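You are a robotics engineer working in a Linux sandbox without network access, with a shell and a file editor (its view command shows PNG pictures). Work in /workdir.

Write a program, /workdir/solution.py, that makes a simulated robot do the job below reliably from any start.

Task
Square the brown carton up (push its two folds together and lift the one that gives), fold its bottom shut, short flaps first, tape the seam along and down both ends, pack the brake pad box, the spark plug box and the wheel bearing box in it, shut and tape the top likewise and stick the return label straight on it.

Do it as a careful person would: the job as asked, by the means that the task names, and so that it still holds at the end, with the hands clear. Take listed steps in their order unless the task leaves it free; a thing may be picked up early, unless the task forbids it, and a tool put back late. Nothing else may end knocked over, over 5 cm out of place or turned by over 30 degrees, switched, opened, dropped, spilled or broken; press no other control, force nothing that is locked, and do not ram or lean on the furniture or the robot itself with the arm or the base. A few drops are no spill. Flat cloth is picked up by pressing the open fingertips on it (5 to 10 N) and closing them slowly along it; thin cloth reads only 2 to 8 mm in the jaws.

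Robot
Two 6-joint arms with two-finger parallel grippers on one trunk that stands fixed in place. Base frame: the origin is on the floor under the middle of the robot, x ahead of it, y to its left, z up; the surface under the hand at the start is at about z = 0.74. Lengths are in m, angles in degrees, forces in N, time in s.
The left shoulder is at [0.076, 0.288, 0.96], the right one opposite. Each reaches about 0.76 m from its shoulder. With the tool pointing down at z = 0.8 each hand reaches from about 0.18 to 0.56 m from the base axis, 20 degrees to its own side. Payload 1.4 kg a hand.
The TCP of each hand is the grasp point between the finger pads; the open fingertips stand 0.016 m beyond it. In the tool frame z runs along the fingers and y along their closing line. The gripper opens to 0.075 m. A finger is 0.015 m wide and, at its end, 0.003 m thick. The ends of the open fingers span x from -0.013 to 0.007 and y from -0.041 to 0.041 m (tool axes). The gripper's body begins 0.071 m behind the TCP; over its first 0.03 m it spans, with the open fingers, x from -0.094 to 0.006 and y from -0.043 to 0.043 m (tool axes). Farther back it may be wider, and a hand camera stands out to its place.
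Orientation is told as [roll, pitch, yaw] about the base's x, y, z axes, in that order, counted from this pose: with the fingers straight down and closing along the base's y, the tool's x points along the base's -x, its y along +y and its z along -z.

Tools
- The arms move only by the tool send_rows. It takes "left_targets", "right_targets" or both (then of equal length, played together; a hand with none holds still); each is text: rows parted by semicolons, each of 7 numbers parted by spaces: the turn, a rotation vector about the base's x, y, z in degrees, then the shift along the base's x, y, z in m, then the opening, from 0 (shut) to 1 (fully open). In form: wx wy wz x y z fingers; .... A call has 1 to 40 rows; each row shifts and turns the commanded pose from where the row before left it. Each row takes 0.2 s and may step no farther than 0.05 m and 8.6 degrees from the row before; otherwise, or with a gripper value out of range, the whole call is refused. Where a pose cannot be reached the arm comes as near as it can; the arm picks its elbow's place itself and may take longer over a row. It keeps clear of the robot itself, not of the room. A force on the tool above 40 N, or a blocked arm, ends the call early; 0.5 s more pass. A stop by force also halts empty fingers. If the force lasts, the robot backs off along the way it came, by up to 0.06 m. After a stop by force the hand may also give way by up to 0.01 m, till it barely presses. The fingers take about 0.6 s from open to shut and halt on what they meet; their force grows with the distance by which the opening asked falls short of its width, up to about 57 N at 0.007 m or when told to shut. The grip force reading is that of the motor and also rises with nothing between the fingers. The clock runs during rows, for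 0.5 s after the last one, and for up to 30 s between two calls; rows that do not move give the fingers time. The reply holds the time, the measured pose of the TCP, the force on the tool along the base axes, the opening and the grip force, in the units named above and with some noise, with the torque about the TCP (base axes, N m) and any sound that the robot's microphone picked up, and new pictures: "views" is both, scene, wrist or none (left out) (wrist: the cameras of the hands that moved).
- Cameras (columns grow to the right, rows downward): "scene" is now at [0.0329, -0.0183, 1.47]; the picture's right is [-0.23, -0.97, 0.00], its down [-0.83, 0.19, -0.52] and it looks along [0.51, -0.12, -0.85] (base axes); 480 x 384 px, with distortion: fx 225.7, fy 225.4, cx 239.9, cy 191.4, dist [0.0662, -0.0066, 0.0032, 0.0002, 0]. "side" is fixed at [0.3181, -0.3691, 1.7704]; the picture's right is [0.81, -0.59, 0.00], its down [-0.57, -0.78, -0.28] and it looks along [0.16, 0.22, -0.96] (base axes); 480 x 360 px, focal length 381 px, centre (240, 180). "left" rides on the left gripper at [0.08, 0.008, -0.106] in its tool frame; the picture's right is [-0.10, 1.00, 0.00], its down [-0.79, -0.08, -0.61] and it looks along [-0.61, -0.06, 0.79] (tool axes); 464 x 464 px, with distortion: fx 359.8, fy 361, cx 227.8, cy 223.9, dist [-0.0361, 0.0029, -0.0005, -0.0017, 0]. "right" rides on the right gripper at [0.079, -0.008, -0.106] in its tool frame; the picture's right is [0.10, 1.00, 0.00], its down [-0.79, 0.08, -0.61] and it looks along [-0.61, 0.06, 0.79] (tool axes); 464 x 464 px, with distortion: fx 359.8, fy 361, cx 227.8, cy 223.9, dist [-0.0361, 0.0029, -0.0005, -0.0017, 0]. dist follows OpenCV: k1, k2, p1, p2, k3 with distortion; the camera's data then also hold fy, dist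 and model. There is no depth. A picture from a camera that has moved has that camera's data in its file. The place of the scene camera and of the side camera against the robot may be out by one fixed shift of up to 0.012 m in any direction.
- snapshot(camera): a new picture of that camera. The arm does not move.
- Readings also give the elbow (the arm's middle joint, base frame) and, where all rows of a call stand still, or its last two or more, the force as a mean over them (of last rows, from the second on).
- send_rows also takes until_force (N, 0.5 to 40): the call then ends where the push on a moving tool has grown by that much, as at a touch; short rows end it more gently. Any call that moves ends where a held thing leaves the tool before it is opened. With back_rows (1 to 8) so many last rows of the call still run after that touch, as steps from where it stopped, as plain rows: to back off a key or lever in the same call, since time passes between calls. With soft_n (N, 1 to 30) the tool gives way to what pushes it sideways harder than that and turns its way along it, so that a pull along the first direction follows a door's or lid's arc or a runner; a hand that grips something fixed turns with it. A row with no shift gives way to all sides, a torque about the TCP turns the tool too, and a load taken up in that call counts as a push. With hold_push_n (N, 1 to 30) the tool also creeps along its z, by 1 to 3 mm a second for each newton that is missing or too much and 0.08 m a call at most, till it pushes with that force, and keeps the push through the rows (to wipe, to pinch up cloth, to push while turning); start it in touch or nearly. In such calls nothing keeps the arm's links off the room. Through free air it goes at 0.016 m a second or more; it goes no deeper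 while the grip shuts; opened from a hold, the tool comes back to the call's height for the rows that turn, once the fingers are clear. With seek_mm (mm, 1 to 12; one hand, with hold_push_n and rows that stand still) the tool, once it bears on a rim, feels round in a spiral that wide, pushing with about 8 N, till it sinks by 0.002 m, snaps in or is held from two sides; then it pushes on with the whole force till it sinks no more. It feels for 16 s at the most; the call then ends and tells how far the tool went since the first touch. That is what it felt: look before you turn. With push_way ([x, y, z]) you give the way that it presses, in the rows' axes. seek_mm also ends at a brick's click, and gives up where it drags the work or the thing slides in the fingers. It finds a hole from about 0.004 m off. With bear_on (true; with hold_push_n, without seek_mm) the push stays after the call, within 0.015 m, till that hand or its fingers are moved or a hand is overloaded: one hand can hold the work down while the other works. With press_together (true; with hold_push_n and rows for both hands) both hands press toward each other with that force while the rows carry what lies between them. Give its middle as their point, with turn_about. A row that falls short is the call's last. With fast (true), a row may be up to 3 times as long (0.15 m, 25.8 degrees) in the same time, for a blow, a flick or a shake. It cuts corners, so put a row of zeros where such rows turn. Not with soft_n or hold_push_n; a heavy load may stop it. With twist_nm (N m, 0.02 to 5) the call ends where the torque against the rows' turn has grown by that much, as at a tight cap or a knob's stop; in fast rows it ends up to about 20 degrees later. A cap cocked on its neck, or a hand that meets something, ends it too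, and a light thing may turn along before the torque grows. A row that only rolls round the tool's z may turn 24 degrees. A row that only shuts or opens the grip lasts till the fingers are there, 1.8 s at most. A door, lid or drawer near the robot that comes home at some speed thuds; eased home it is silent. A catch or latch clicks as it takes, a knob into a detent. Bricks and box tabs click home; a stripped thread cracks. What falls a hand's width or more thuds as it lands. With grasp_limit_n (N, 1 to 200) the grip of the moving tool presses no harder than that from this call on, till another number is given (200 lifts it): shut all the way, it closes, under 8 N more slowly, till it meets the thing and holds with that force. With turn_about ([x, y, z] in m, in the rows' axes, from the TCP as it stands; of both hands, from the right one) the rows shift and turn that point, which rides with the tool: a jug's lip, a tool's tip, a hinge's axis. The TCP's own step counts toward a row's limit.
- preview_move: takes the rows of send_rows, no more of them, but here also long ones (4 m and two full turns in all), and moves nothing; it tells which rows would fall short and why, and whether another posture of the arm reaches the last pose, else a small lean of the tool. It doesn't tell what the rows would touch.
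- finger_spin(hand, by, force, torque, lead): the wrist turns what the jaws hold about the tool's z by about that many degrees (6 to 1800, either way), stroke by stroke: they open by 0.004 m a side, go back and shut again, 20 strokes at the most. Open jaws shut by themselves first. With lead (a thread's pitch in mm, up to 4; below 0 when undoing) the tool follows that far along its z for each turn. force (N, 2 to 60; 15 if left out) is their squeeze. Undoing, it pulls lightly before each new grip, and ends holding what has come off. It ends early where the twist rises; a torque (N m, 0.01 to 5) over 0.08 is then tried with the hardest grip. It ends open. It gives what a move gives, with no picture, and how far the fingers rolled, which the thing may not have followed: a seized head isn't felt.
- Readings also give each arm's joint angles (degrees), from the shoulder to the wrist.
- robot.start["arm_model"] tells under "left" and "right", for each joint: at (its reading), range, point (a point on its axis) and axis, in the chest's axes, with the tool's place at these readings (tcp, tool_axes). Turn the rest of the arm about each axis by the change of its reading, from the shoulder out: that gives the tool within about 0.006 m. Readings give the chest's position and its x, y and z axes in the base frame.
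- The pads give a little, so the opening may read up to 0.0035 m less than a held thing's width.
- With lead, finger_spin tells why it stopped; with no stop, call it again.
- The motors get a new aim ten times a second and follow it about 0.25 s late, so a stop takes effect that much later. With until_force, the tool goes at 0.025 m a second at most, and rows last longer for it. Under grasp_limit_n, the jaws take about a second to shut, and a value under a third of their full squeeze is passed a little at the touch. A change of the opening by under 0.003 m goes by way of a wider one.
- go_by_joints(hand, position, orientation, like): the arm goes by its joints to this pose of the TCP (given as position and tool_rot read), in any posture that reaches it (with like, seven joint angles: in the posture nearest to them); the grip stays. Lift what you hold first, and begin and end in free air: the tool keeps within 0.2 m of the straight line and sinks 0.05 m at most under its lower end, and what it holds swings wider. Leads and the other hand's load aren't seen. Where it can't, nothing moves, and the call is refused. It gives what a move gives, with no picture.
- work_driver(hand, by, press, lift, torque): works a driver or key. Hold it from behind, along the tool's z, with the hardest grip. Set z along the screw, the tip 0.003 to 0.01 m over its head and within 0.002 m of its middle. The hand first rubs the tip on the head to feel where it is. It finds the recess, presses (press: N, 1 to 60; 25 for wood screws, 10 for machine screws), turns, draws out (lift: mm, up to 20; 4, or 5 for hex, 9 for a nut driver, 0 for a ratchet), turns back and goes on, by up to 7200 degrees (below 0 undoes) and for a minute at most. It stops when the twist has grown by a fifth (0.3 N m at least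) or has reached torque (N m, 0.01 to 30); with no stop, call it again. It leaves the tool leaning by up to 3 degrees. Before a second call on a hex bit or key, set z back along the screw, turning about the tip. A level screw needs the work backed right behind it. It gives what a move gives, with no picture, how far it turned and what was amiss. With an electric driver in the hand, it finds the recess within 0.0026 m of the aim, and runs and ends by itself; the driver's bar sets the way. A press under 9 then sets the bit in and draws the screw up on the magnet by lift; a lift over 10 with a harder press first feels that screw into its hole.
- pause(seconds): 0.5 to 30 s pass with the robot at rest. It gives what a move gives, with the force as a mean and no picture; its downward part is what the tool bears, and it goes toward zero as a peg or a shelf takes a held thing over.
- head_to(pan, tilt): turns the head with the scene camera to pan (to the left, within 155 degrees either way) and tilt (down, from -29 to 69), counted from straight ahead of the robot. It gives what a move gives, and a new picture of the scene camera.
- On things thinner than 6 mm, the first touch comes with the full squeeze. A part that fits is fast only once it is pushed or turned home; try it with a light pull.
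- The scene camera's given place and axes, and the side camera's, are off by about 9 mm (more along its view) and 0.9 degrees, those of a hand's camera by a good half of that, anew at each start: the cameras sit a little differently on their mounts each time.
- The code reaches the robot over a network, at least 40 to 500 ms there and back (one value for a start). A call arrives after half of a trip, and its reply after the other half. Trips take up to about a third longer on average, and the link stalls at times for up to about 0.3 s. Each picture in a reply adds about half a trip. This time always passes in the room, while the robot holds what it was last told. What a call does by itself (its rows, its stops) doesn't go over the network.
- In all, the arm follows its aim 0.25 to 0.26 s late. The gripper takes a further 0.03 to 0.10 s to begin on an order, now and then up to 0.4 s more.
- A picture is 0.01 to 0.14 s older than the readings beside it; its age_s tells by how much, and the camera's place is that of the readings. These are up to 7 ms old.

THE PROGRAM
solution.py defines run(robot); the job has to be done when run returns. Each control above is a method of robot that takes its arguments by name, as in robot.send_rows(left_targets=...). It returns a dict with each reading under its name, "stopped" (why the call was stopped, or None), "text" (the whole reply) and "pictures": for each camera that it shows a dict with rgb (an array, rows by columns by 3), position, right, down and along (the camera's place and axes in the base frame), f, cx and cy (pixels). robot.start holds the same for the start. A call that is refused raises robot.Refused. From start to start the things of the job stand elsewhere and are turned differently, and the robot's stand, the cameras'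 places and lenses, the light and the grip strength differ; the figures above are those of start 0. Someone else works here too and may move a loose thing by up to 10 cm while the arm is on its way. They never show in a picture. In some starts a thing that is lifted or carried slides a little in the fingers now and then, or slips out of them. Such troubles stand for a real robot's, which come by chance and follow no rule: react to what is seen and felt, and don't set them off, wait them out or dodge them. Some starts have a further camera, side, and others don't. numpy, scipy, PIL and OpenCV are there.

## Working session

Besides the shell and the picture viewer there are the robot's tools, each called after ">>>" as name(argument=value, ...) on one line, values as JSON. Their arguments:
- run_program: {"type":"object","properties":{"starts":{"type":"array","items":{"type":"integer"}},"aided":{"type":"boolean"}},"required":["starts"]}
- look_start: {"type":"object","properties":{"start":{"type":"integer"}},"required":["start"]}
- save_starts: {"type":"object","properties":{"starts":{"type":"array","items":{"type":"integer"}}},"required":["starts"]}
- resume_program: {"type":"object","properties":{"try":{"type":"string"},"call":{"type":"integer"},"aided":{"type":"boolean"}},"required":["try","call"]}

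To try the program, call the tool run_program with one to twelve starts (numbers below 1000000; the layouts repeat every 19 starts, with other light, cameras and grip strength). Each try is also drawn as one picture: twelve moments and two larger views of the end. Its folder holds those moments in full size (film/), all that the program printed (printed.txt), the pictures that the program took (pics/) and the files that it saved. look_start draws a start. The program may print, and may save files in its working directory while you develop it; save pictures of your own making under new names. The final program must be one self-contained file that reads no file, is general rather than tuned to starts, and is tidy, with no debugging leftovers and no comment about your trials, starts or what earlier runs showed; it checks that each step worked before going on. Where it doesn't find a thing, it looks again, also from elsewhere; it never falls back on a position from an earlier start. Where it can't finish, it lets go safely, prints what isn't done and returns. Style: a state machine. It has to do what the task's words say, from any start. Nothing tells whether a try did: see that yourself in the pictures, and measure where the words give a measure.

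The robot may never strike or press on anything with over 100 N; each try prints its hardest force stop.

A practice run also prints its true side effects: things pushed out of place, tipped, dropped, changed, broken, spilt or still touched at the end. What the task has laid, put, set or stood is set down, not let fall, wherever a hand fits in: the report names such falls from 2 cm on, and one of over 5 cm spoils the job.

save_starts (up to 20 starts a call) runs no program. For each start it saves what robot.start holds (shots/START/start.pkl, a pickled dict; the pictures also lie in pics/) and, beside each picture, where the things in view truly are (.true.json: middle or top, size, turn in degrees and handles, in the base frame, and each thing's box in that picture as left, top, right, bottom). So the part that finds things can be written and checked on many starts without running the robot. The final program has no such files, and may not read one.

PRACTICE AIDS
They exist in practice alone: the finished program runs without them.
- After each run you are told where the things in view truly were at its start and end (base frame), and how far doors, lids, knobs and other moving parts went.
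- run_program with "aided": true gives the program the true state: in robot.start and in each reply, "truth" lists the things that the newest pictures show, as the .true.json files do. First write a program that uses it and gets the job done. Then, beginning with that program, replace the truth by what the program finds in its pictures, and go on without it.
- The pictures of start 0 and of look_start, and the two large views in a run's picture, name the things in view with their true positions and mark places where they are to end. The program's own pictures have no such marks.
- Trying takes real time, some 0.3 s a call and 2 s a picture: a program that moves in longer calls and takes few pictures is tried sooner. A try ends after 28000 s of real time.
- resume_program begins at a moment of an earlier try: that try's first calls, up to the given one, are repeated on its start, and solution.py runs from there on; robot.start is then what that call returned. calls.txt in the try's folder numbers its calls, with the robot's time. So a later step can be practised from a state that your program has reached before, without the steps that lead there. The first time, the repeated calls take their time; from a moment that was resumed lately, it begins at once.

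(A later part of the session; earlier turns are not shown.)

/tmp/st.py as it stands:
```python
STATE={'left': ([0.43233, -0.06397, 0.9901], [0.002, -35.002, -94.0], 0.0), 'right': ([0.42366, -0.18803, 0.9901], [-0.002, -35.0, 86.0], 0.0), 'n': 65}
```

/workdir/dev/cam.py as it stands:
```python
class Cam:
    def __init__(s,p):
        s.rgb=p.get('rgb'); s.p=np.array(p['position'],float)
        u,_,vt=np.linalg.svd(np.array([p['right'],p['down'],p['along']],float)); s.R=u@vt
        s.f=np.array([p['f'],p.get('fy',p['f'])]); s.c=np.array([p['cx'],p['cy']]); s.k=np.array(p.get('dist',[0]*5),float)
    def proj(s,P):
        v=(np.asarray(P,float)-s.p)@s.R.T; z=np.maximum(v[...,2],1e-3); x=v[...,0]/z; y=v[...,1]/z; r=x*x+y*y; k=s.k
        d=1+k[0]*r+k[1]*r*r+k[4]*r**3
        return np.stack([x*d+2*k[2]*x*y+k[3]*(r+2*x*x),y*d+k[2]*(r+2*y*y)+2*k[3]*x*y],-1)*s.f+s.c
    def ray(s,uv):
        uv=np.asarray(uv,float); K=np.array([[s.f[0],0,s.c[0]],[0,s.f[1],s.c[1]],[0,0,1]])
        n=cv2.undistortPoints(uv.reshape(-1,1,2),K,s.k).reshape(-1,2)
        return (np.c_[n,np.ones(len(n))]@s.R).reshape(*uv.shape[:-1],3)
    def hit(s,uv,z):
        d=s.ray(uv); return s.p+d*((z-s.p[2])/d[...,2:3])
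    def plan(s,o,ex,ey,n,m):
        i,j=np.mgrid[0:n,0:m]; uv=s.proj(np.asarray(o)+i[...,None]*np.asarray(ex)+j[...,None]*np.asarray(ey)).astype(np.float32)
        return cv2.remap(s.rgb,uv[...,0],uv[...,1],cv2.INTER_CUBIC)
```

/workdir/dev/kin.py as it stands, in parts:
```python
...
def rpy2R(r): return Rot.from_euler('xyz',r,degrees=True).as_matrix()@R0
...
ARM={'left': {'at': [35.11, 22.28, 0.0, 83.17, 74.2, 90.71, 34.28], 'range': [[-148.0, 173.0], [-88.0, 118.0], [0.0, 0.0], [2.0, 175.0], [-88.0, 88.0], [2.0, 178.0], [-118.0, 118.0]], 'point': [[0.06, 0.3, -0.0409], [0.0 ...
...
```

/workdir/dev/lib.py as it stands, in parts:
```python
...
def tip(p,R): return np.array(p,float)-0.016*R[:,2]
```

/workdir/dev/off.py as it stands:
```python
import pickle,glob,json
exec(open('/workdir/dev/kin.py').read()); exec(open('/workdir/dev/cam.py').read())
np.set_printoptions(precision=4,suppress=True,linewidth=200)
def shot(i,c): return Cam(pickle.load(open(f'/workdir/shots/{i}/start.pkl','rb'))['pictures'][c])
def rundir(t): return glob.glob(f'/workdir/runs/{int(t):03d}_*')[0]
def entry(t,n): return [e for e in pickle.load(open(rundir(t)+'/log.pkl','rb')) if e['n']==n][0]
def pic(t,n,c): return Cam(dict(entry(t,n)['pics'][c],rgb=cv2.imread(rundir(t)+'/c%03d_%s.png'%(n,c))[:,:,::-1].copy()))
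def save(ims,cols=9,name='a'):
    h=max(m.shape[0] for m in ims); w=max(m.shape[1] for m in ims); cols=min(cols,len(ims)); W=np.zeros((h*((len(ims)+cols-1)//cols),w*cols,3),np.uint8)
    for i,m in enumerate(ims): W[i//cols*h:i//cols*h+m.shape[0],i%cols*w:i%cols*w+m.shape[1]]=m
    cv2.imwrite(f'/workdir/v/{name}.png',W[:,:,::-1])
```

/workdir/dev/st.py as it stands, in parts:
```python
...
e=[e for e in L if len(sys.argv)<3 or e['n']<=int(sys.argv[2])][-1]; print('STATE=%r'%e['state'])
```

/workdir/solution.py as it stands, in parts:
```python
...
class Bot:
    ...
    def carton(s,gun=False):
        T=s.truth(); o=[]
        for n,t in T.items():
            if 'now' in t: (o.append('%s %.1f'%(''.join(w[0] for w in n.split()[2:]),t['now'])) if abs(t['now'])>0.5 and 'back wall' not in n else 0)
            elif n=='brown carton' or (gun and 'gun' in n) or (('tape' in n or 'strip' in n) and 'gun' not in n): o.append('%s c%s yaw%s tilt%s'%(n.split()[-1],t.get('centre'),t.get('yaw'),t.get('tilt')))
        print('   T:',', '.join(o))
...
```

View /workdir/v/a.png

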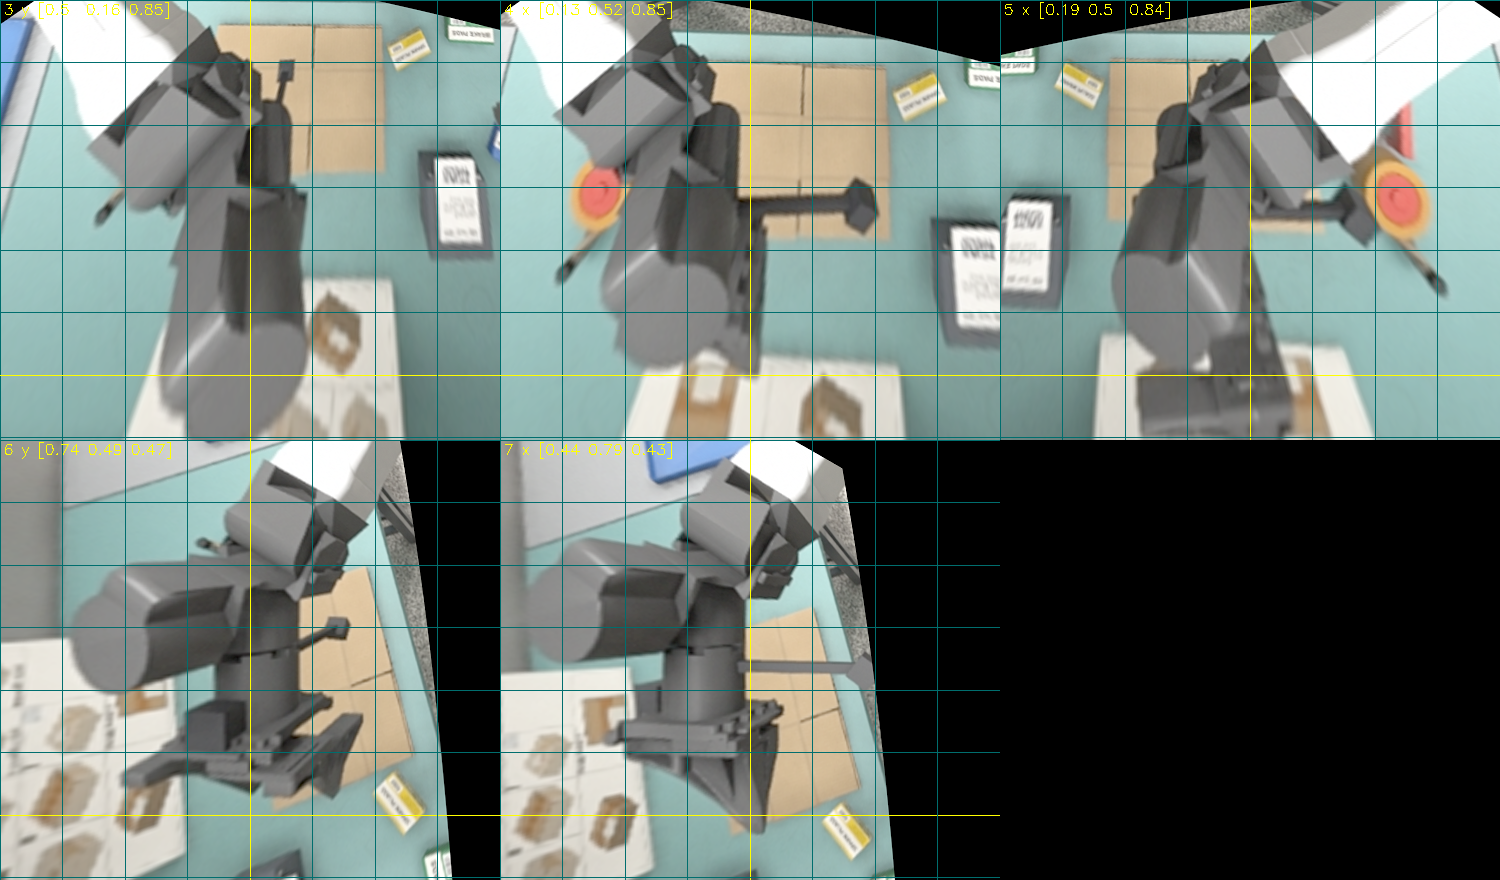

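```bash
mkdir -p /workdir/src; cd /workdir; cat > src/a_geo.py <<'E'
import math
from collections import namedtuple

import cv2
import numpy as np
from scipy.optimize import least_squares
from scipy.spatial.transform import Rotation

X, Y, Z = np.eye(3)
HANDS = ('left', 'right')
SIDE = {'left': 1, 'right': -1}
OTHER = {'left': 'right', 'right': 'left'}
DOWN = np.diag([-1.0, 1.0, -1.0])
TIP = 0.016


# ---------------------------------------------------------------- geometry

def vec(*values):
    return np.array(values, float)


def unit(v):
    return v / np.linalg.norm(v, axis=-1, keepdims=True)


def turn(degrees):
    """The rotation matrix of a rotation vector given in degrees."""
    return Rotation.from_rotvec(np.radians(degrees)).as_matrix()


def turn_of(R):
    return np.degrees(Rotation.from_matrix(R).as_rotvec())


def yawed(degrees):
    return turn(degrees * Z)


def heading(v):
    return math.degrees(math.atan2(v[1], v[0]))


def wrap(degrees, period=360.0):
    return (degrees + period / 2) % period - period / 2


def tool(roll, pitch, yaw):
    """The tool's axes (as columns) for an orientation as the robot tells it."""
    return Rotation.from_euler('xyz', [roll, pitch, yaw], degrees=True).as_matrix() @ DOWN


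def behind(tip, R):
    """The TCP that puts the fingertips at tip."""
    return tip - TIP * R[..., 2]


Block = namedtuple('Block', 'centre axes half')


def distance_to(points, block):
    """Signed distance of points from a block."""
    d = np.abs((points - block.centre) @ block.axes) - block.half
    return np.linalg.norm(np.maximum(d, 0), axis=-1) + np.minimum(d.max(-1), 0)


# ---------------------------------------------------------------- the arms

def hand_spheres(opening):
    """Spheres (x, y, z, radius) that cover the gripper, in tool axes. The fingertips come first."""
    gap = 0.0375 * opening
    finger = [(-0.007, 0.001, 0.012, 0.004), (0.002, 0.001, 0.012, 0.004), (-0.017, 0.003, -0.002, 0.005),
              (0.001, 0.003, -0.002, 0.005), (-0.032, 0.005, -0.018, 0.007), (-0.016, 0.005, -0.018, 0.007),
              (0.0, 0.006, -0.018, 0.007), (-0.048, 0.008, -0.035, 0.009), (-0.025, 0.009, -0.035, 0.01),
              (-0.003, 0.011, -0.035, 0.011), (-0.072, 0.016, -0.058, 0.014), (-0.04, 0.018, -0.057, 0.016),
              (-0.007, 0.02, -0.057, 0.016)]
    spheres = [(x, s * (gap + y), z, r) for x, y, z, r in finger for s in (1, -1)]
    spheres += [(x, y, -0.083, 0.016) for x in (-0.08, -0.044, -0.008) for y in (-0.029, 0, 0.029)]
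    spheres += [(-0.044, 0, z, 0.034) for z in (-0.11, -0.14, -0.17)]
    spheres += [(x, 0, -0.117, 0.009) for x in (0.005, 0.02, 0.035, 0.05, 0.065)] + [(0.087, 0, -0.113, 0.021)]
    return np.array(spheres)


class Arm:
    """Closed-form kinematics of one arm, derived from the model that the robot gives.

    Angles (radians): heading, lean of the upper arm, elbow, wrist pitch, wrist swing and wrist roll.
    """
    JOINTS = [0, 1, 3, 4, 5, 6]
    STIFFNESS = vec(80, 80, 80, 12, 12, 12)

    def __init__(self, model, chest):
        at, span, point, axis = (np.array(model[k], float)[self.JOINTS] for k in ('at', 'range', 'point', 'axis'))
        point, tcp, R = point + chest, np.array(model['tcp']) + chest, np.array(model['tool_axes']).T
        reach = np.linalg.lstsq(np.column_stack([R[:, 2], -axis[4]]), point[4] - point[5], rcond=None)[0][0]
        wrist = point[5] + reach * R[:, 2]
        self.base = vec(point[0][0], point[0][1], point[1][2])
        self.offset = np.linalg.norm(point[1] - self.base)
        self.links = np.linalg.norm([point[2] - point[1], point[3] - point[2], wrist - point[3]], axis=1)
        self.wrist = R.T @ (wrist - tcp)
        q = self.angles(tcp, R)[0]
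        sense = np.sign((self.chain(q)[3] * axis).sum(1))
        self.limits = np.sort(q[:, None] + sense[:, None] * np.radians(span - at[:, None]), axis=1)

    def angles(self, p, R):
        """The joint angles for TCP poses, and the length that the arm has to spare there."""
        w = p + R @ self.wrist - self.base
        yaw = np.arctan2(w[..., 1], w[..., 0])
        out = np.stack([np.cos(yaw), np.sin(yaw), 0 * yaw], -1)
        z = R[..., 2]
        swing = np.arcsin(np.clip((z * np.cross(Z, out)).sum(-1), -1, 1))
        pitch = np.arctan2((z * out).sum(-1), -z[..., 2])
        hinge = -out * np.cos(pitch)[..., None] - Z * np.sin(pitch)[..., None]
        roll = np.arctan2((hinge * R[..., 1]).sum(-1), (hinge * R[..., 0]).sum(-1))
        a, b, c = self.links
        r = np.hypot(w[..., 0], w[..., 1]) - self.offset - c * np.sin(pitch)
        h = w[..., 2] + c * np.cos(pitch)
        far = np.hypot(r, h)
        lean = np.arctan2(r, h) - np.arccos(np.clip((a * a + far * far - b * b) / (2 * a * far), -1, 1))
        elbow = np.pi - np.arccos(np.clip((a * a + b * b - far * far) / (2 * a * b), -1, 1))
        return np.stack([yaw, lean, elbow, np.pi - pitch - lean - elbow, swing, roll], -1), a + b - far

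    def room(self, p, R):
        """Degrees left to the nearest joint limit; below zero, the pose is out of reach."""
        q, spare = self.angles(p, R)
        to_limit = np.degrees(np.minimum(q - self.limits[:, 0], self.limits[:, 1] - q)).min(-1)
        return np.minimum(np.minimum(to_limit, spare * 1500), 80 - np.degrees(np.abs(q[..., 4])))

    def chain(self, q):
        """TCP, tool axes, and a point and the axis of each joint."""
        yaw, lean, elbow, bend, swing, roll = (q[..., i, None] for i in range(6))
        out = np.cos(yaw) * X + np.sin(yaw) * Y
        across = np.cross(Z, out)
        pitch = np.pi - bend - lean - elbow
        shoulder = self.base + self.offset * out
        middle = shoulder + self.links[0] * (np.sin(lean) * out + np.cos(lean) * Z)
        end = middle + self.links[1] * (np.sin(lean + elbow) * out + np.cos(lean + elbow) * Z)
        link = np.sin(pitch) * out - np.cos(pitch) * Z
        wrist = end + self.links[2] * link
        z = np.cos(swing) * link + np.sin(swing) * across
        hinge = -np.cos(pitch) * out - np.sin(pitch) * Z
        x = np.cos(roll) * hinge - np.sin(roll) * np.cross(z, hinge)
        R = np.stack([x, np.cross(z, x), z], -1)
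        points = np.stack([self.base + 0 * out, shoulder, middle, end, wrist, wrist], -2)
        return wrist - R @ self.wrist, R, points, np.stack([Z + 0 * out, across, across, across, -hinge, -z], -2)

    def pushing(self, p, R, loads):
        """The command under which the soft arm rests at (p, R) while it exerts these (point, force) loads."""
        q = self.angles(p, R)[0]
        _, _, points, axes = self.chain(q)
        torque = sum(np.cross(axes, at - points) @ force for at, force in loads)
        return self.chain(q + torque / self.STIFFNESS)[:2]

    def spheres(self, q, carried):
        """Centres and radii of spheres that cover the arm and what is fixed to its tool."""
        p, R, points, axes = self.chain(q)
        _, shoulder, middle, end, wrist, _ = (points[..., i, :] for i in range(6))
        top = axes[..., 4, :]
        links = [wrist + 0.04 * top, wrist + 0.07 * top, end + 0.05 * top, end]
        links += [middle + k * (end - middle) for k in (0.8, 0.6, 0.4, 0.2, 0.0)]
        links += [shoulder + k * (middle - shoulder) for k in (0.75, 0.5, 0.25, 0.0)]
        on_tool = p[..., None, :] + carried[:, :3] @ np.swapaxes(R, -1, -2)
        radii = np.r_[carried[:, 3], 0.036, 0.036, 0.03, 0.04, [0.04] * 4, 0.06, [0.045] * 3, 0.06]
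        return np.concatenate([on_tool, np.stack(links, -2)], -2), radii
E
cat > /tmp/t.py <<'E'
exec(open('/workdir/dev/off.py').read()); K=Kin; 
exec(open('/workdir/src/a_geo.py').read())
st=pickle.load(open('/workdir/shots/14/start.pkl','rb'))
arms={h:Arm(st['arm_model'][h],np.array(st['chest position'])) for h in HANDS}
for h in HANDS:
    a=arms[h]; print(np.degrees(a.limits).round(0).tolist())
    q=np.array([.3,.2,1.5,.4,.5,.6]); p,R,P,Ax=a.chain(q); print(a.angles(p,R)[0])
    for i in range(6):
        q2=q.copy(); q2[i]+=1e-5; p2,R2=a.chain(q2)[:2]; print(np.abs((p2-p)/1e-5-np.cross(Ax[i],p-P[i])).max().round(4),np.abs(np.radians(turn_of(R2@R.T))/1e-5-Ax[i]).max().round(4),end='; ')
ims=[]
for t,n in ((22,6),(22,7),(22,4),(19,39),(20,51),(21,69)):
    c=pic(t,n,'scene'); r=entry(t,n)['r']; m=cv2.resize((255*(c.rgb/255.)**0.7).astype(np.uint8),None,fx=3,fy=3,interpolation=cv2.INTER_CUBIC)
    for h in HANDS:
        p=np.array(r[h+'_position']); R=rpy2R(r[h+'_tool_rot']); C,rad=arms[h].spheres(arms[h].angles(p,R)[0],hand_spheres(r[h+'_opening']/0.075))
        for x,ra in zip(C,rad): cv2.circle(m,tuple(((c.proj(x)+.5)*3).astype(int).tolist()),int(3*ra*c.f[0]/((x-c.p)@c.R[2])),(255,255,0),1)
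    u=(c.proj(np.array(r['right_position']))*3).astype(int); ims.append(m[max(0,u[1]-280):u[1]+220,max(0,u[0]-230):u[0]+300])
save(ims,3)
E
python3 /tmp/t.py
```

```text
[[-173.0, 148.0], [-88.0, 118.0], [-12.0, 161.0], [-74.0, 102.0], [-88.0, 88.0], [-118.0, 118.0]]
[0.3 0.2 1.5 0.4 0.5 0.6]
0.0 0.0; 0.0 0.0; 0.0 0.0; 0.0 0.0; 0.0 0.0; 0.0 0.0; [[-148.0, 173.0], [-88.0, 118.0], [-12.0, 161.0], [-74.0, 102.0], [-88.0, 88.0], [-118.0, 118.0]]
[0.3 0.2 1.5 0.4 0.5 0.6]
0.0 0.0; 0.0 0.0; 0.0 0.0; 0.0 0.0; 0.0 0.0; 0.0 0.0; 
```

View /workdir/v/a.png

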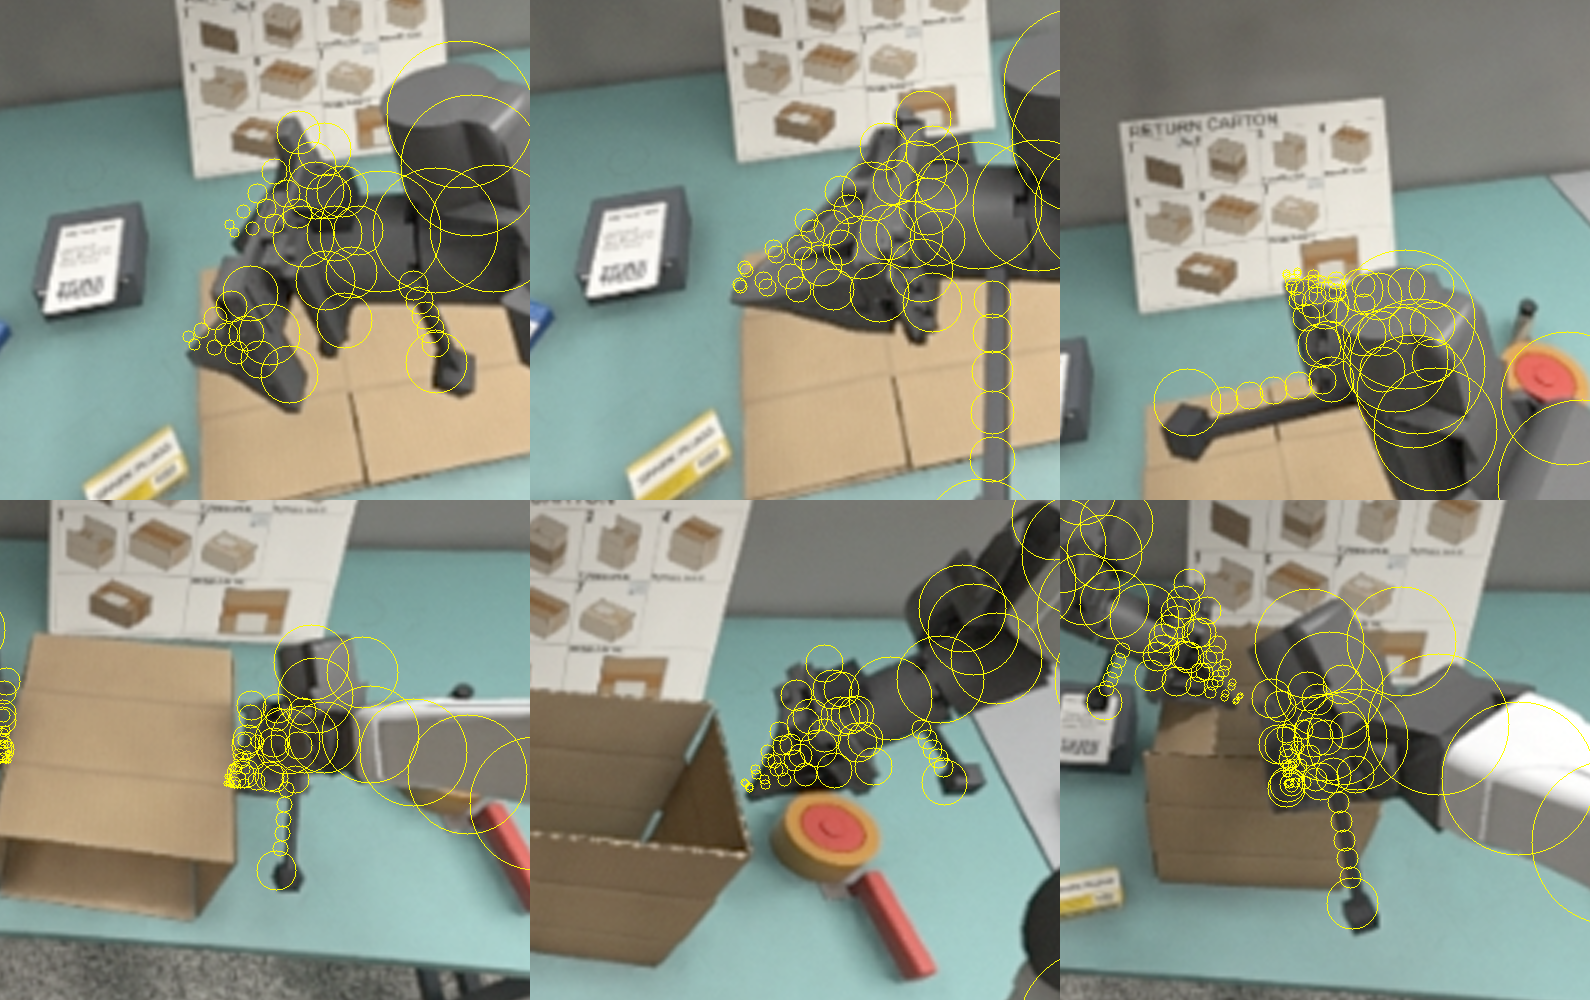

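```bash
cd /workdir; sed -i 's/0.036, 0.036, 0.03, 0.04, \[0.04\] \* 4/0.036, 0.036, 0.032, 0.045, [0.043] * 4/' src/a_geo.py; cat > src/b_body.py <<'E'


class Trouble(Exception):
    """A step did not work."""


TABLE = 0.74
FIXTURES = [Block(vec(0.5, 0, TABLE - 0.2), np.eye(3), vec(1, 2, 0.2)),
            Block(vec(-0.04, 0, 0.7), np.eye(3), vec(0.2, 0.42, 0.2)),
            Block(vec(-0.04, 0, 1.2), np.eye(3), vec(0.06, 0.05, 0.3))]


class Body:
    """The robot's calls, the commanded poses that persist between them, and moves that keep clear of things."""

    def __init__(self, robot):
        self.robot = robot
        self.reading = robot.start
        self.arms = {h: Arm(robot.start['arm_model'][h], np.array(robot.start['chest position'])) for h in HANDS}
        self.aim = {h: self.pose(h) for h in HANDS}
        self.opening = {h: 1.0 for h in HANDS}
        self.load = {h: np.zeros((0, 4)) for h in HANDS}
        self.random = np.random.default_rng(0)

    def call(self, name, **arguments):
        try:
            reply = getattr(self.robot, name)(**arguments)
        except self.robot.Refused as refusal:
            raise Trouble('a call was refused: %s' % refusal)
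        self.reading = {**self.reading, **reply}
        return reply

    def pose(self, h):
        return np.array(self.reading[h + '_position']), tool(*self.reading[h + '_tool_rot'])

    def force(self, h):
        return np.array(self.reading[h + '_ft_force'])

    def width(self, h):
        return self.reading[h + '_opening']

    def follow(self, paths, step=0.04, swing=8.0, rest=0, **options):
        """Send the hands through lists of poses, side by side. A third entry in a pose sets the opening."""
        paths = {h: [path] if isinstance(path, tuple) else list(path) for h, path in paths.items()}
        rows, aims = {h: [] for h in paths}, {h: [] for h in paths}
        now, opening = dict(self.aim), dict(self.opening)
        for i in range(max(map(len, paths.values()))):
            goals = {h: path[min(i, len(path) - 1)] for h, path in paths.items()}
            moves = {h: (turn_of(goals[h][1] @ now[h][1].T), goals[h][0] - now[h][0]) for h in paths}
            count = max(1, *(math.ceil(max(np.linalg.norm(w) / swing, np.linalg.norm(d) / step)) for w, d in moves.values()))
            for h, (w, d) in moves.items():
                opening[h] = goals[h][2] if len(goals[h]) > 2 else opening[h]
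                rows[h] += [np.r_[w / count, d / count, opening[h]]] * count
                aims[h] += [(now[h][0] + d * k / count, turn(w * k / count) @ now[h][1]) for k in range(1, count + 1)]
                now[h] = goals[h][:2]
        for h in paths:
            rows[h] += [np.r_[np.zeros(6), opening[h]]] * rest
            aims[h] += aims[h][-1:] * rest
        total = len(next(iter(rows.values())))
        for first in range(0, total, 40):
            last = min(first + 40, total)
            text = {h + '_targets': ';'.join(' '.join('%.6f' % v for v in row) for row in rows[h][first:last]) for h in paths}
            reply = self.call('send_rows', views='none', **text, **options)
            cut_short = reply['stopped'] or any('out of reach' in key for key in reply)
            for h in paths:
                self.aim[h] = self.pose(h) if cut_short else aims[h][last - 1]
                self.opening[h] = rows[h][last - 1][6]
            if cut_short:
                raise Trouble('a move was cut short: %s' % (reply['stopped'] or 'out of reach'))

    def grip(self, h, opening, **options):
        self.follow({h: (*self.aim[h], opening)}, **options)

    def shift(self, moves, **options):
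        self.follow({h: (self.aim[h][0] + d, self.aim[h][1]) for h, d in moves.items()}, **options)

    def cover(self, h, opening=None):
        return np.vstack([hand_spheres(self.opening[h] if opening is None else opening), self.load[h]])

    def gaps(self, h, q, blocks, opening=None, other=None):
        """For joint angles q, each sphere's gap to the blocks and to the other arm, and the spheres' centres."""
        centres, radii = self.arms[h].spheres(q, self.cover(h, opening))
        gap = np.min([distance_to(centres, block) for block in blocks + FIXTURES], axis=0)
        gap[..., -2:] = 1.0
        if other is not False:
            arm = self.arms[OTHER[h]]
            spots, sizes = arm.spheres(arm.angles(*(other or self.pose(OTHER[h])))[0], self.cover(OTHER[h]))
            large = sizes > 0.0135
            large[:2] = True
            square = (centres ** 2).sum(-1)[..., None] + (spots[large] ** 2).sum(-1) - 2 * centres @ spots[large].T
            gap = np.minimum(gap, (np.sqrt(np.maximum(square, 0)) - sizes[large]).min(-1) - 0.01)
        return gap - radii, centres

    def route(self, h, start, goal, blocks, margin=0.025):
        """Joint angles along a way from start to goal that keeps off the blocks."""
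        arm = self.arms[h]
        ends = np.array([arm.angles(*start)[0], arm.angles(*goal)[0]])
        end_gaps, end_centres = self.gaps(h, ends, blocks)
        low, high = np.minimum(arm.limits[:, 0] + 0.1, ends.min(0)), np.maximum(arm.limits[:, 1] - 0.1, ends.max(0))
        low[2], low[4], high[4] = min(0.4, ends[:, 2].min()), min(-1.3, ends[:, 4].min()), max(1.3, ends[:, 4].max())

        def ways(vias, count):
            knots = np.concatenate([np.tile(ends[0], (len(vias), 1, 1)), vias, np.tile(ends[1], (len(vias), 1, 1))], 1)
            k = np.arange(1, count + 1)[:, None] / count
            return np.concatenate([knots[:, i, None] * (1 - k) + knots[:, i + 1, None] * k for i in range(3)], 1)

        def rate(vias, count=9):
            q = ways(vias, count)
            gap, centres = self.gaps(h, q, blocks)
            near = [end_gaps[i] + 0.25 * np.linalg.norm(centres - end_centres[i], axis=-1) for i in (0, 1)]
            lack = np.maximum(np.minimum(margin, np.minimum(*near)) - gap, 0).max(-1)
            length = np.linalg.norm(np.diff(q, axis=1, prepend=np.tile(ends[0], (len(q), 1, 1))) * [1, 1, 1, .5, .5, .3], axis=-1)
            return length.sum(1) + 150 * lack.max(1) + 300 * lack.mean(1), lack.max(1)

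        straight = ends[0] + vec(1 / 3, 2 / 3)[:, None] * (ends[1] - ends[0])
        best = straight
        if rate(best[None], 16)[1][0] > 0.003:
            lifts = [vec(0, -a, -b, 0, 0, 0) for a in (0.1, 0.3, 0.6) for b in (-0.3, 0, 0.25, 0.5)]
            pool = np.array([base + lift for base in (straight, ends) for lift in lifts] + [straight])
            for spread in (0.4, 0.3, 0.2, 0.15, 0.1, 0.07, 0.05, 0.03):
                pool = np.clip(pool, low, high)
                elite = pool[np.argsort(rate(pool)[0])[:4]]
                best = elite[0]
                if spread < 0.15 and rate(best[None], 16)[1][0] < 0.003:
                    break
                noise = self.random.normal(0, spread, (36, 2, 6)) * (self.random.random((36, 2, 6)) < 0.5)
                pool = np.concatenate([elite, np.repeat(elite, 9, 0) + noise])
            if rate(best[None], 16)[1][0] > 0.7 * margin:
                raise Trouble('no free way for the %s hand' % h)
        return np.vstack([ends[0], ways(best[None], 30)[0]])

    def travel(self, h, goal, blocks, step=0.045, swing=8.0):
        """Take one hand to a pose through free air."""
        p, R = self.arms[h].chain(self.route(h, self.aim[h], goal[:2], blocks))[:2]
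        cost = np.maximum(np.linalg.norm(np.diff(p, axis=0), axis=1) / step,
                          np.linalg.norm(turn_of(R[1:] @ R[:-1].transpose(0, 2, 1)), axis=1) / swing)
        marks, spent = [], 0
        for i, c in enumerate(cost):
            if spent + c > 1:
                marks.append(i)
                spent = 0
            spent += c
        self.follow({h: [(p[i], R[i]) for i in marks] + [goal]}, step=step * 1.02, swing=swing * 1.02)

    def choose(self, h, p, R, blocks, cost=0, skip=0, opening=None, other=False, margin=0.015):
        """Of several ways (first axis) through poses (second axis), the index of the best and its worth.

        The first skip spheres (the fingers) may touch. A worth below zero means that none will do.
        """
        room = self.arms[h].room(p, R).min(-1)
        worth = np.minimum(room / 10, 1.0) - 5 * (room < 2)
        able = np.nonzero(room >= 2)[0]
        if len(able):
            q = self.arms[h].angles(p[able], R[able])[0]
            gap = self.gaps(h, q, blocks, opening, other)[0][..., skip:].min((-1, -2))
            worth[able] = np.minimum(worth[able], gap / margin)
        best = int(np.argmax(worth - cost))
        return best, worth[best]
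E
cat > src/c_model.py <<'E'


# ---------------------------------------------------------------- the carton

LENGTH, WIDTH, HEIGHT, FLAP, CARD = 0.24, 0.17, 0.101, 0.085, 0.004


class Carton:
    """The squared carton. Its axes run along the seam, across it, and toward the end that is worked on."""

    def __init__(self, centre, axes, flaps=(0, 0, 0, 0), legs=True):
        self.centre, self.axes, self.flaps, self.legs = centre, axes, list(flaps), legs

    def at(self, *local):
        return self.centre + self.axes @ vec(*local)

    def hinge(self, i):
        """Middle of a flap's hinge, the way out from its wall, and half its length; 0 and 1 are the short flaps."""
        sign, long = 1 - 2 * (i % 2), i > 1
        out = sign * self.axes[:, int(long)]
        middle = self.centre + out * (WIDTH if long else LENGTH) / 2 + self.axes[:, 2] * (HEIGHT / 2 - (0 if long else CARD))
        return middle, out, (LENGTH if long else WIDTH - 2 * CARD) / 2

    def flap_axes(self, i, angle):
        """The way from hinge to edge of a flap that is folded by angle, and the normal of its outer face."""
        out, up, a = self.hinge(i)[1], self.axes[:, 2], math.radians(angle)
        return up * math.cos(a) - out * math.sin(a), out * math.cos(a) + up * math.sin(a)

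    def flap_block(self, i, angle):
        middle, _, half = self.hinge(i)
        along, normal = self.flap_axes(i, angle)
        return Block(middle + along * FLAP / 2, np.column_stack([along, normal, np.cross(along, normal)]), vec(FLAP / 2, CARD / 2, half))

    def trunk(self):
        legs = FLAP if self.legs else 0
        return Block(self.at(0, 0, -legs / 2), self.axes, vec(LENGTH + CARD, WIDTH + CARD, HEIGHT + CARD + legs) / 2)

    def walls(self):
        _, _, half = self.trunk()
        depth = self.trunk().centre
        return [Block(depth + s * self.axes[:, k] * (half[k] - CARD / 2), self.axes, np.where(np.arange(3) == k, CARD / 2, half))
                for k in (0, 1) for s in (1, -1)]

    def blocks(self, hollow=False, without=()):
        flaps = [self.flap_block(i, a) for i, a in enumerate(self.flaps) if i not in without]
        return flaps + (self.walls() if hollow else [self.trunk()])

    def hull(self):
        """One block round all of it."""
        rise = FLAP * math.cos(math.radians(min(min(self.flaps), 90)))
        centre, axes, half = self.trunk()
        return Block(centre + axes[:, 2] * rise / 2, axes, half + Z * rise / 2)
E
cat > dev/hook.py <<'E'
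import pickle, sys, time
np.set_printoptions(precision=4,suppress=True,linewidth=200)
A=vec
def R2rpy(R): return Rotation.from_matrix(R@DOWN).as_euler('xyz',degrees=True)
class Dev(Body):
    def __init__(s,robot,state=None):
        if state and 'arm_model' not in robot.start:
            robot.start['arm_model']=ARM
        Body.__init__(s,robot); s.log=[]; s.n=0; s.last=robot.start
        if state:
            s.aim={h:(np.array(state[h][0]),tool(*state[h][1])) for h in HANDS}; s.opening={h:state[h][2] for h in HANDS}; s.n=state['n']
    def state(s):
        d={h:([round(float(v),5) for v in s.aim[h][0]],[round(float(v),3) for v in R2rpy(s.aim[h][1])],float(s.opening[h])) for h in HANDS}; d['n']=s.n
        return d
    def call(s,name,**k):
        if s.log: s.log[-1]['state']=s.state()
        r=Body.call(s,name,**k); s.n+=1; s.last=r
        s.log.append(dict(n=s.n,name=name,state=s.state(),r={k:v for k,v in s.reading.items() if k!='pictures'},pics={c:{a:b for a,b in p.items() if a!='rgb'} for c,p in r['pictures'].items()}))
        for c,p in r['pictures'].items(): cv2.imwrite('c%03d_%s.png'%(s.n,c),np.ascontiguousarray(p['rgb'][:,:,::-1]))
        return r
    def flush(s):
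        if s.log: s.log[-1]['state']=s.state()
        pickle.dump(s.log,open('log.pkl','wb'))
    def truth(s): return {t['name']:t for t in s.last.get('truth') or []}
    def rep(s,tag='',cam='scene'):
        for c in cam.split(): s.call('snapshot',camera=c)
        T=s.truth(); c=T.get('brown carton',{})
        print(s.n,tag,'Fl',s.force('left').round(),'Fr',s.force('right').round(),c.get('centre'),c.get('yaw'),c.get('tilt'),'|',' '.join('%s %.0f'%(''.join(w[0] for w in n.split()[2:]),t['now']) for n,t in T.items() if 'now' in t and 'back wall' not in n and abs(t['now'])>2.5))
        for n,t in T.items():
            if ('tape' in n or 'strip' in n) and 'gun' not in n: print(t)
def run(robot):
    b=Dev(robot,globals().get('STATE'))
    try: exp(b)
    except Trouble as e: print('TROUBLE',b.n,e,[v for k,v in b.last.items() if 'reach' in k])
    finally: b.flush()
def seq(L): return {h:[w[h] for w in L] for h in L[0]}
E
grep '^ARM=' dev/kin.py >> dev/hook.py
cat > dev/dry2.py <<'E'
import sys,pickle,os,glob,numpy as np
os.makedirs('/tmp/dry',exist_ok=True); src=open('/workdir/solution.py').read(); os.chdir('/tmp/dry')
G={}; exec(compile(src,'solution.py','exec'),G); tool,turn,R2rpy,Arm=[G[k] for k in('tool','turn','R2rpy','Arm')]
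class Fake:
    class Refused(Exception): pass
    def __init__(s,a):
        if len(a)==1: s.start=pickle.load(open(f'/workdir/shots/{a[0]}/start.pkl','rb'))
        else:
            L=pickle.load(open(glob.glob(f'/workdir/runs/{a[0]}_*/log.pkl')[0],'rb')); e=[e for e in L if e['n']==int(a[1])][0]; s.start=dict(e['r'],pictures={})
        s.k={h:Arm(G['ARM'][h],np.array([0,0,.96])) for h in G['ARM']}; s.r=dict(s.start); s.n=int(a[1]) if len(a)>1 else 0
        s.c={h:(np.array(s.r[h+'_position']),tool(*s.r[h+'_tool_rot'])) for h in s.k}
        if 'STATE' in G: s.c={h:(np.array(G['STATE'][h][0]),tool(*G['STATE'][h][1])) for h in s.k}
        s.r={k:v for k,v in s.r.items() if 'reach' not in k}
    def out(s,cam=None):
        s.n+=1
        for h in s.k: s.r[h+'_position']=list(s.c[h][0]); s.r[h+'_tool_rot']=list(R2rpy(s.c[h][1]))
        s.r['pictures']={cam:dict(rgb=np.zeros((8,8,3),np.uint8))} if cam else {}; s.r['stopped']=None
        return dict(s.r)
    def send_rows(s,**k):
        for h in s.k:
            if h+'_targets' in k:
                bad=[]
                for i,row in enumerate(k[h+'_targets'].split(';')):
                    x=np.array(row.split(),float); s.c[h]=(s.c[h][0]+x[3:6],turn(x[:3])@s.c[h][1]); m=s.k[h].room(*s.c[h])
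                    if m<0: bad.append((round(float(m),1),i,np.degrees(s.k[h].angles(*s.c[h])[0]).round()))
                if bad: print(s.n+1,h,s.c[h][0].round(3),'BAD',len(bad),min(bad,key=lambda b:b[0]))
        return s.out()
    def snapshot(s,camera): return s.out(camera)
    def pause(s,seconds): return s.out()
    def head_to(s,pan,tilt): return s.out('scene')
G['run'](Fake(sys.argv[1:]))
E
cat > dev/b.sh <<'E'
#!/bin/bash
# b.sh try call files...   (try=- and call=start for a fresh run)
cd /workdir; t=$1; c=$2; shift 2
if [ $t = - ]; then echo > /tmp/st.py; a=$c; else python3 dev/st.py $t $c > /tmp/st.py; a="$t $c"; fi
cat src/a_geo.py src/b_body.py src/c_model.py dev/hook.py /tmp/st.py "$@" > solution.py
python3 dev/dry2.py $a 2>&1 | grep -vE "^[0-9]+ .*Fl \["
E
chmod +x dev/b.sh; cat dev/st.py
```

```text
import sys,pickle,glob
L=pickle.load(open(glob.glob(f'/workdir/runs/{sys.argv[1]}_*/log.pkl')[0],'rb'))
e=[e for e in L if len(sys.argv)<3 or e['n']<=int(sys.argv[2])][-1]; print('STATE=%r'%e['state'])
```

```bash
cd /workdir; python3 - <<'E'
s=open('src/b_body.py').read()
i=s.index('    def choose(')
s=s[:i]+'''    def worth(self, h, p, R, scenes, opening=None, others=None, margin=0.015, touching=True):
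        """How good each way (first axis) through poses (second axis) is: 1 for ample room, below 0 for none.

        scenes holds the blocks at each pose. Fingers that are touching need less room toward their tips.
        """
        room = self.arms[h].room(p, R).min(-1)
        worth = np.minimum(room / 10, 1.0) - 5 * (room < 2)
        able = np.nonzero(room >= 2)[0]
        for k, blocks in enumerate(scenes if len(able) else []):
            q = self.arms[h].angles(p[able, k], R[able, k])[0]
            gap = self.gaps(h, q, blocks, opening, others[k] if others else False)[0]
            need = np.full(gap.shape[-1], margin)
            if touching:
                gap[:, :4] = 1.0
                need[4:26] = np.minimum(margin, 0.15 * (TIP - hand_spheres(0)[4:26, 2]))
            worth[able] = np.minimum(worth[able], (gap / need).min(-1))
        return worth


def leanings(tilts, headings, spins):
    """Tool axes for each tilt from straight down, toward each heading, with each spin about the fingers."""
    grid = np.array(np.meshgrid(headings, tilts, spins, indexing='ij')).reshape(3, -1).T
    return Rotation.from_euler('ZYZ', grid * [1, -1, 1], degrees=True).as_matrix() @ DOWN, grid
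'''
open('src/b_body.py','w').write(s)
E
cat > dev/y1.py <<'E'
def fold_plan(b,h,K,i,angles,offs,others=None):
    Rs,grid=leanings(range(10,81,10),range(-180,180,15),range(-120,121,30)); best=None
    mid,out,half=K.hinge(i)
    for off in offs:
        tips=[]; scenes=[]
        for a in angles:
            al,n=K.flap_axes(i,a); tips.append(mid+al*0.068+n*0.006+K.axes[:,0]*off)
            k=Carton(K.centre,K.axes,K.flaps[:2]+[a,a]); scenes.append(k.blocks())
        R=np.repeat(Rs[:,None],len(angles),1); p=behind(np.array(tips),R)
        w=b.worth(h,p,R,scenes,0,others); j=np.argmax(w); print(h,off,w[j].round(2),grid[j],(w>0.5).sum())
        if best is None or w[j]>best[0]: best=(w[j],off,Rs[j],[(p[j,k],Rs[j]) for k in range(len(angles))])
    return best
def exp(b):
    b.shift({h:0.075*Z for h in HANDS}); b.rep('up')
    K=Carton(A(0.438,-0.099,0.876),yawed(83),[53,77,0,0]); angles=[0,30,60,90]
    L=fold_plan(b,'left',K,3,angles,[0.085]); R=fold_plan(b,'right',K,2,angles,[0.06],L[3])
    def w(a,gap=0,F=0):
        o={}
        for h,i,P in(('left',3,L),('right',2,R)):
            al,n=K.flap_axes(i,a); t=K.hinge(i)[0]+al*0.068+n*(0.006+gap)+K.axes[:,0]*P[1]
            o[h]=b.arms[h].pushing(behind(t,P[2]),P[2],[(t,-F*n)])
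        return o
    for h in HANDS: b.travel(h,w(0,0.025)[h],[K.hull()])
    b.rep('ready')
    for th in (20,40,60,80,95): b.follow(seq([w(th-10,F=1+th/25),w(th,F=1+th/25)]),step=0.012); b.rep(th)
    b.follow(seq([w(70),w(40,gap=0.03)]),step=0.012); b.rep('free')
E
time dev/b.sh 020 65 dev/y1.py
```

```text
66 left [ 0.432 -0.064  1.065] BAD 2 (-51.5, 1, array([-39.,  52.,   0., 106., -28., -49.]))
66 right [ 0.424 -0.188  1.065] BAD 1 (-1.8, 1, array([  8.,  22.,  46., 104.,  34.,  75.]))
left 0.085 -1.32 [-90  50 -60] 0
right 0.06 -0.23 [45 80  0] 0
68 left [ 0.563 -0.017  1.005] BAD 1 (-1.0, 0, array([-35.,  49.,   2., 103., -29., -54.]))
real	0m2.364s
user	0m1.797s
sys	0m0.357s
```

```bash
cd /workdir; cat > dev/ops.py <<'E'
def true_carton(b,flaps=(0,0,0,0),legs=True,guess=None):
    b.call('snapshot',camera='scene'); T=b.truth()
    if guess is not None and 'dry' in sys.argv[0]: return guess
    c=A(*T['brown carton inside']['top']); yaw=T['brown carton inside']['yaw']%180
    for u,v in(('left wall','right wall'),('back wall','')):
        u,v=('brown carton '+u).strip(),('brown carton '+v).strip()
        if u in T and v in T: c=(A(*T[u]['centre'])+T[v]['centre'])/2; break
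    c[2]=0.876 if legs else 0.7925
    print('carton',c,yaw); return Carton(c,yawed(yaw),flaps,legs)
def clasp(b,way,blocks,opening=0.6,at=(0,0)):
    """way: list of Cartons. Picks each hand's tool axes in the carton's axes"""
    out={}
    for h in HANDS:
        s=SIDE[h]; G=[];cost=[]
        for gam in (25,35,45,55):
            for psi in range(0,360,15):
                lean=vec(0,math.cos(math.radians(psi)),math.sin(math.radians(psi)))
                z=-s*X*math.cos(math.radians(gam))-lean*math.sin(math.radians(gam))
                for cam in (1,-1):
                    y=cam*np.cross(X,lean); G.append(np.column_stack([np.cross(y,z),y,z])); cost.append((gam,psi,cam))
        G=np.array(G); R=np.array([[k.axes@g for k in way] for g in G])
        tips=np.array([k.at(s*(LENGTH/2+0.006),*at) for k in way])
        w=b.worth(h,behind(tips,R),R,[blocks+k.blocks() for k in way],opening); j=np.argmax(w); print(h,w[j].round(2),cost[j],(w>0.7).sum())
        out[h]=G[j]
    return out
def held_at(b,G,k,F,gap=0,at=(0,0),opening=0.6):
    o={}
    for h in HANDS:
        s=SIDE[h]; t=k.at(s*(LENGTH/2+0.005+gap),*at); R=k.axes@G[h]
        o[h]=(*b.arms[h].pushing(behind(t,R),R,[(t,-s*F*k.axes[:,0]+0.5*Z*(F>0))]),opening)
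    return o
def between(k0,k1,n,lift):
    w=turn_of(k1.axes@k0.axes.T); out=[k0]
    for t in np.linspace(0,1,n):
        k=Carton(k0.centre+(k1.centre-k0.centre)*t,turn(w*t)@k0.axes,k0.flaps,k0.legs)
        c,ax,half=k.hull(); k.centre=k.centre+Z*max(0,TABLE+lift-(c[2]-np.abs(ax[2])@half)); out.append(k)
    return out+[k1]
def carry(b,k0,k1,blocks,n=5,F=8,lift=0.025,at=(0,0)):
    way=between(k0,k1,n,lift); G=clasp(b,way,blocks,at=at)
    for h in HANDS: b.grip(h,0.6); b.travel(h,held_at(b,G,k0,0,0.025,at)[h],blocks+[k0.hull()])
    b.follow(held_at(b,G,k0,F,at=at),step=0.012,swing=3,rest=1); b.rep('clasped')
    b.follow(seq([held_at(b,G,k,F,at=at) for k in way[1:n//2+2]]),step=0.02,swing=5); b.rep('half')
    way[-1]=Carton(k1.centre-0.006*Z,k1.axes)
    b.follow(seq([held_at(b,G,k,F,at=at) for k in way[n//2+2:]]),step=0.02,swing=5); b.rep('down')
    b.follow(held_at(b,G,way[-1],0,0.025,at),step=0.012,swing=3); b.rep('let go')
def fold_plan(b,h,K,i,angles,off,blocks,others=None):
    Rs,grid=leanings(range(10,81,10),range(-180,180,15),range(-120,121,30))
    mid,out,half=K.hinge(i); tips=[]; scenes=[]
    for a in angles:
        al,n=K.flap_axes(i,a); tips.append(mid+al*0.066+n*0.008+off)
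        f=list(K.flaps); f[i]=f[i^1]=a; scenes.append(blocks+Carton(K.centre,K.axes,f,K.legs).blocks(hollow=True))
    R=np.repeat(Rs[:,None],len(angles),1); p=behind(np.array(tips),R)
    w=b.worth(h,p,R,scenes,0,others); j=np.argmax(w); print(h,w[j].round(2),grid[j],(w>0.5).sum())
    return Rs[j],[(p[j,k],Rs[j]) for k in range(len(angles))]
def fold(b,K,flap,angles,off,blocks,force):
    P={}; P['left']=fold_plan(b,'left',K,flap['left'],angles,off,blocks); P['right']=fold_plan(b,'right',K,flap['right'],angles,off,blocks,P['left'][1])
    def w(a,gap=0,F=0):
        o={}
        for h,i in flap.items():
            al,n=K.flap_axes(i,a); t=K.hinge(i)[0]+al*0.066+n*(0.006+gap)+off
            o[h]=b.arms[h].pushing(behind(t,P[h][0]),P[h][0],[(t,-F*n)])
        return o
    for h in HANDS: b.grip(h,0); b.travel(h,w(0,0.02)[h],blocks+[K.hull()])
    b.rep('ready'); top=angles[-1]
    for th in np.linspace(0,top,5)[1:]: b.follow(seq([w(a,F=force*(0.2+a/110)) for a in (th-top/8,th)]),step=0.012); b.rep(th)
    rest=0.59*(top-12); b.follow(seq([w(a) for a in np.linspace(top,rest,4)]+[w(rest,0.02)]),step=0.015); b.rep('free')
    K.flaps[flap['left']]=K.flaps[flap['right']]=rest
THINGS=[Block(A(0.611,0.19,0.777),np.eye(3),A(.06,.06,.04)),Block(A(0.365,0.164,0.753),yawed(-75),A(.045,.024,.013)),Block(A(0.484,-0.481,0.769),yawed(10),A(.155,.063,.03)),Block(A(0.84,-0.14,0.87),np.eye(3),A(.095,.21,.135))]
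E
cat > dev/y1.py <<'E'
def exp(b):
    k0=true_carton(b,guess=Carton(A(0.428,-0.126,0.876),yawed(86)))
    k1=Carton(A(0.41,-0.13,0.876),yawed(120))
    carry(b,k0,k1,THINGS,3)
    K=true_carton(b,guess=k1)
    fold(b,K,dict(left=0,right=1),[0,35,70,105,140],0*Z,THINGS,3)
E
time dev/b.sh 019 49 dev/ops.py dev/y1.py
```

```text
left 1.0 (25, 45, 1) 13
right 1.0 (45, 30, 1) 3
left 0.04 [-60  30   0] 0
right 0.03 [75 30  0] 0
real	0m3.394s
user	0m2.889s
sys	0m0.341s
```

```bash
cd /workdir; cat > dev/y1.py <<'E'
def exp(b):
    k0=true_carton(b,guess=Carton(A(0.428,-0.126,0.876),yawed(86)))
    k1=Carton(A(0.41,-0.13,0.876),yawed(120))
    carry(b,k0,k1,THINGS,3)
    K=true_carton(b,guess=k1)
    fold(b,K,dict(left=0,right=1),[0,35,70,110],0*Z,THINGS,3)
    b.shift({h:0.04*Z-0.04*b.aim[h][1][:,2] for h in HANDS})
    K=true_carton(b,K.flaps,guess=K)
    fold(b,K,dict(left=3,right=2),[0,30,60,90],0.06*K.axes[:,0],THINGS,5)
E
time dev/b.sh 019 49 dev/ops.py dev/y1.py
```

```text
left 1.0 (25, 45, 1) 13
right 1.0 (45, 30, 1) 3
left 1.0 [-90  40 -30] 19
right 0.6 [  60   20 -120] 1
left -0.93 [-60  60  90] 0
right -0.46 [ 75  60 -30] 0
real	0m3.912s
user	0m3.690s
sys	0m0.397s
```

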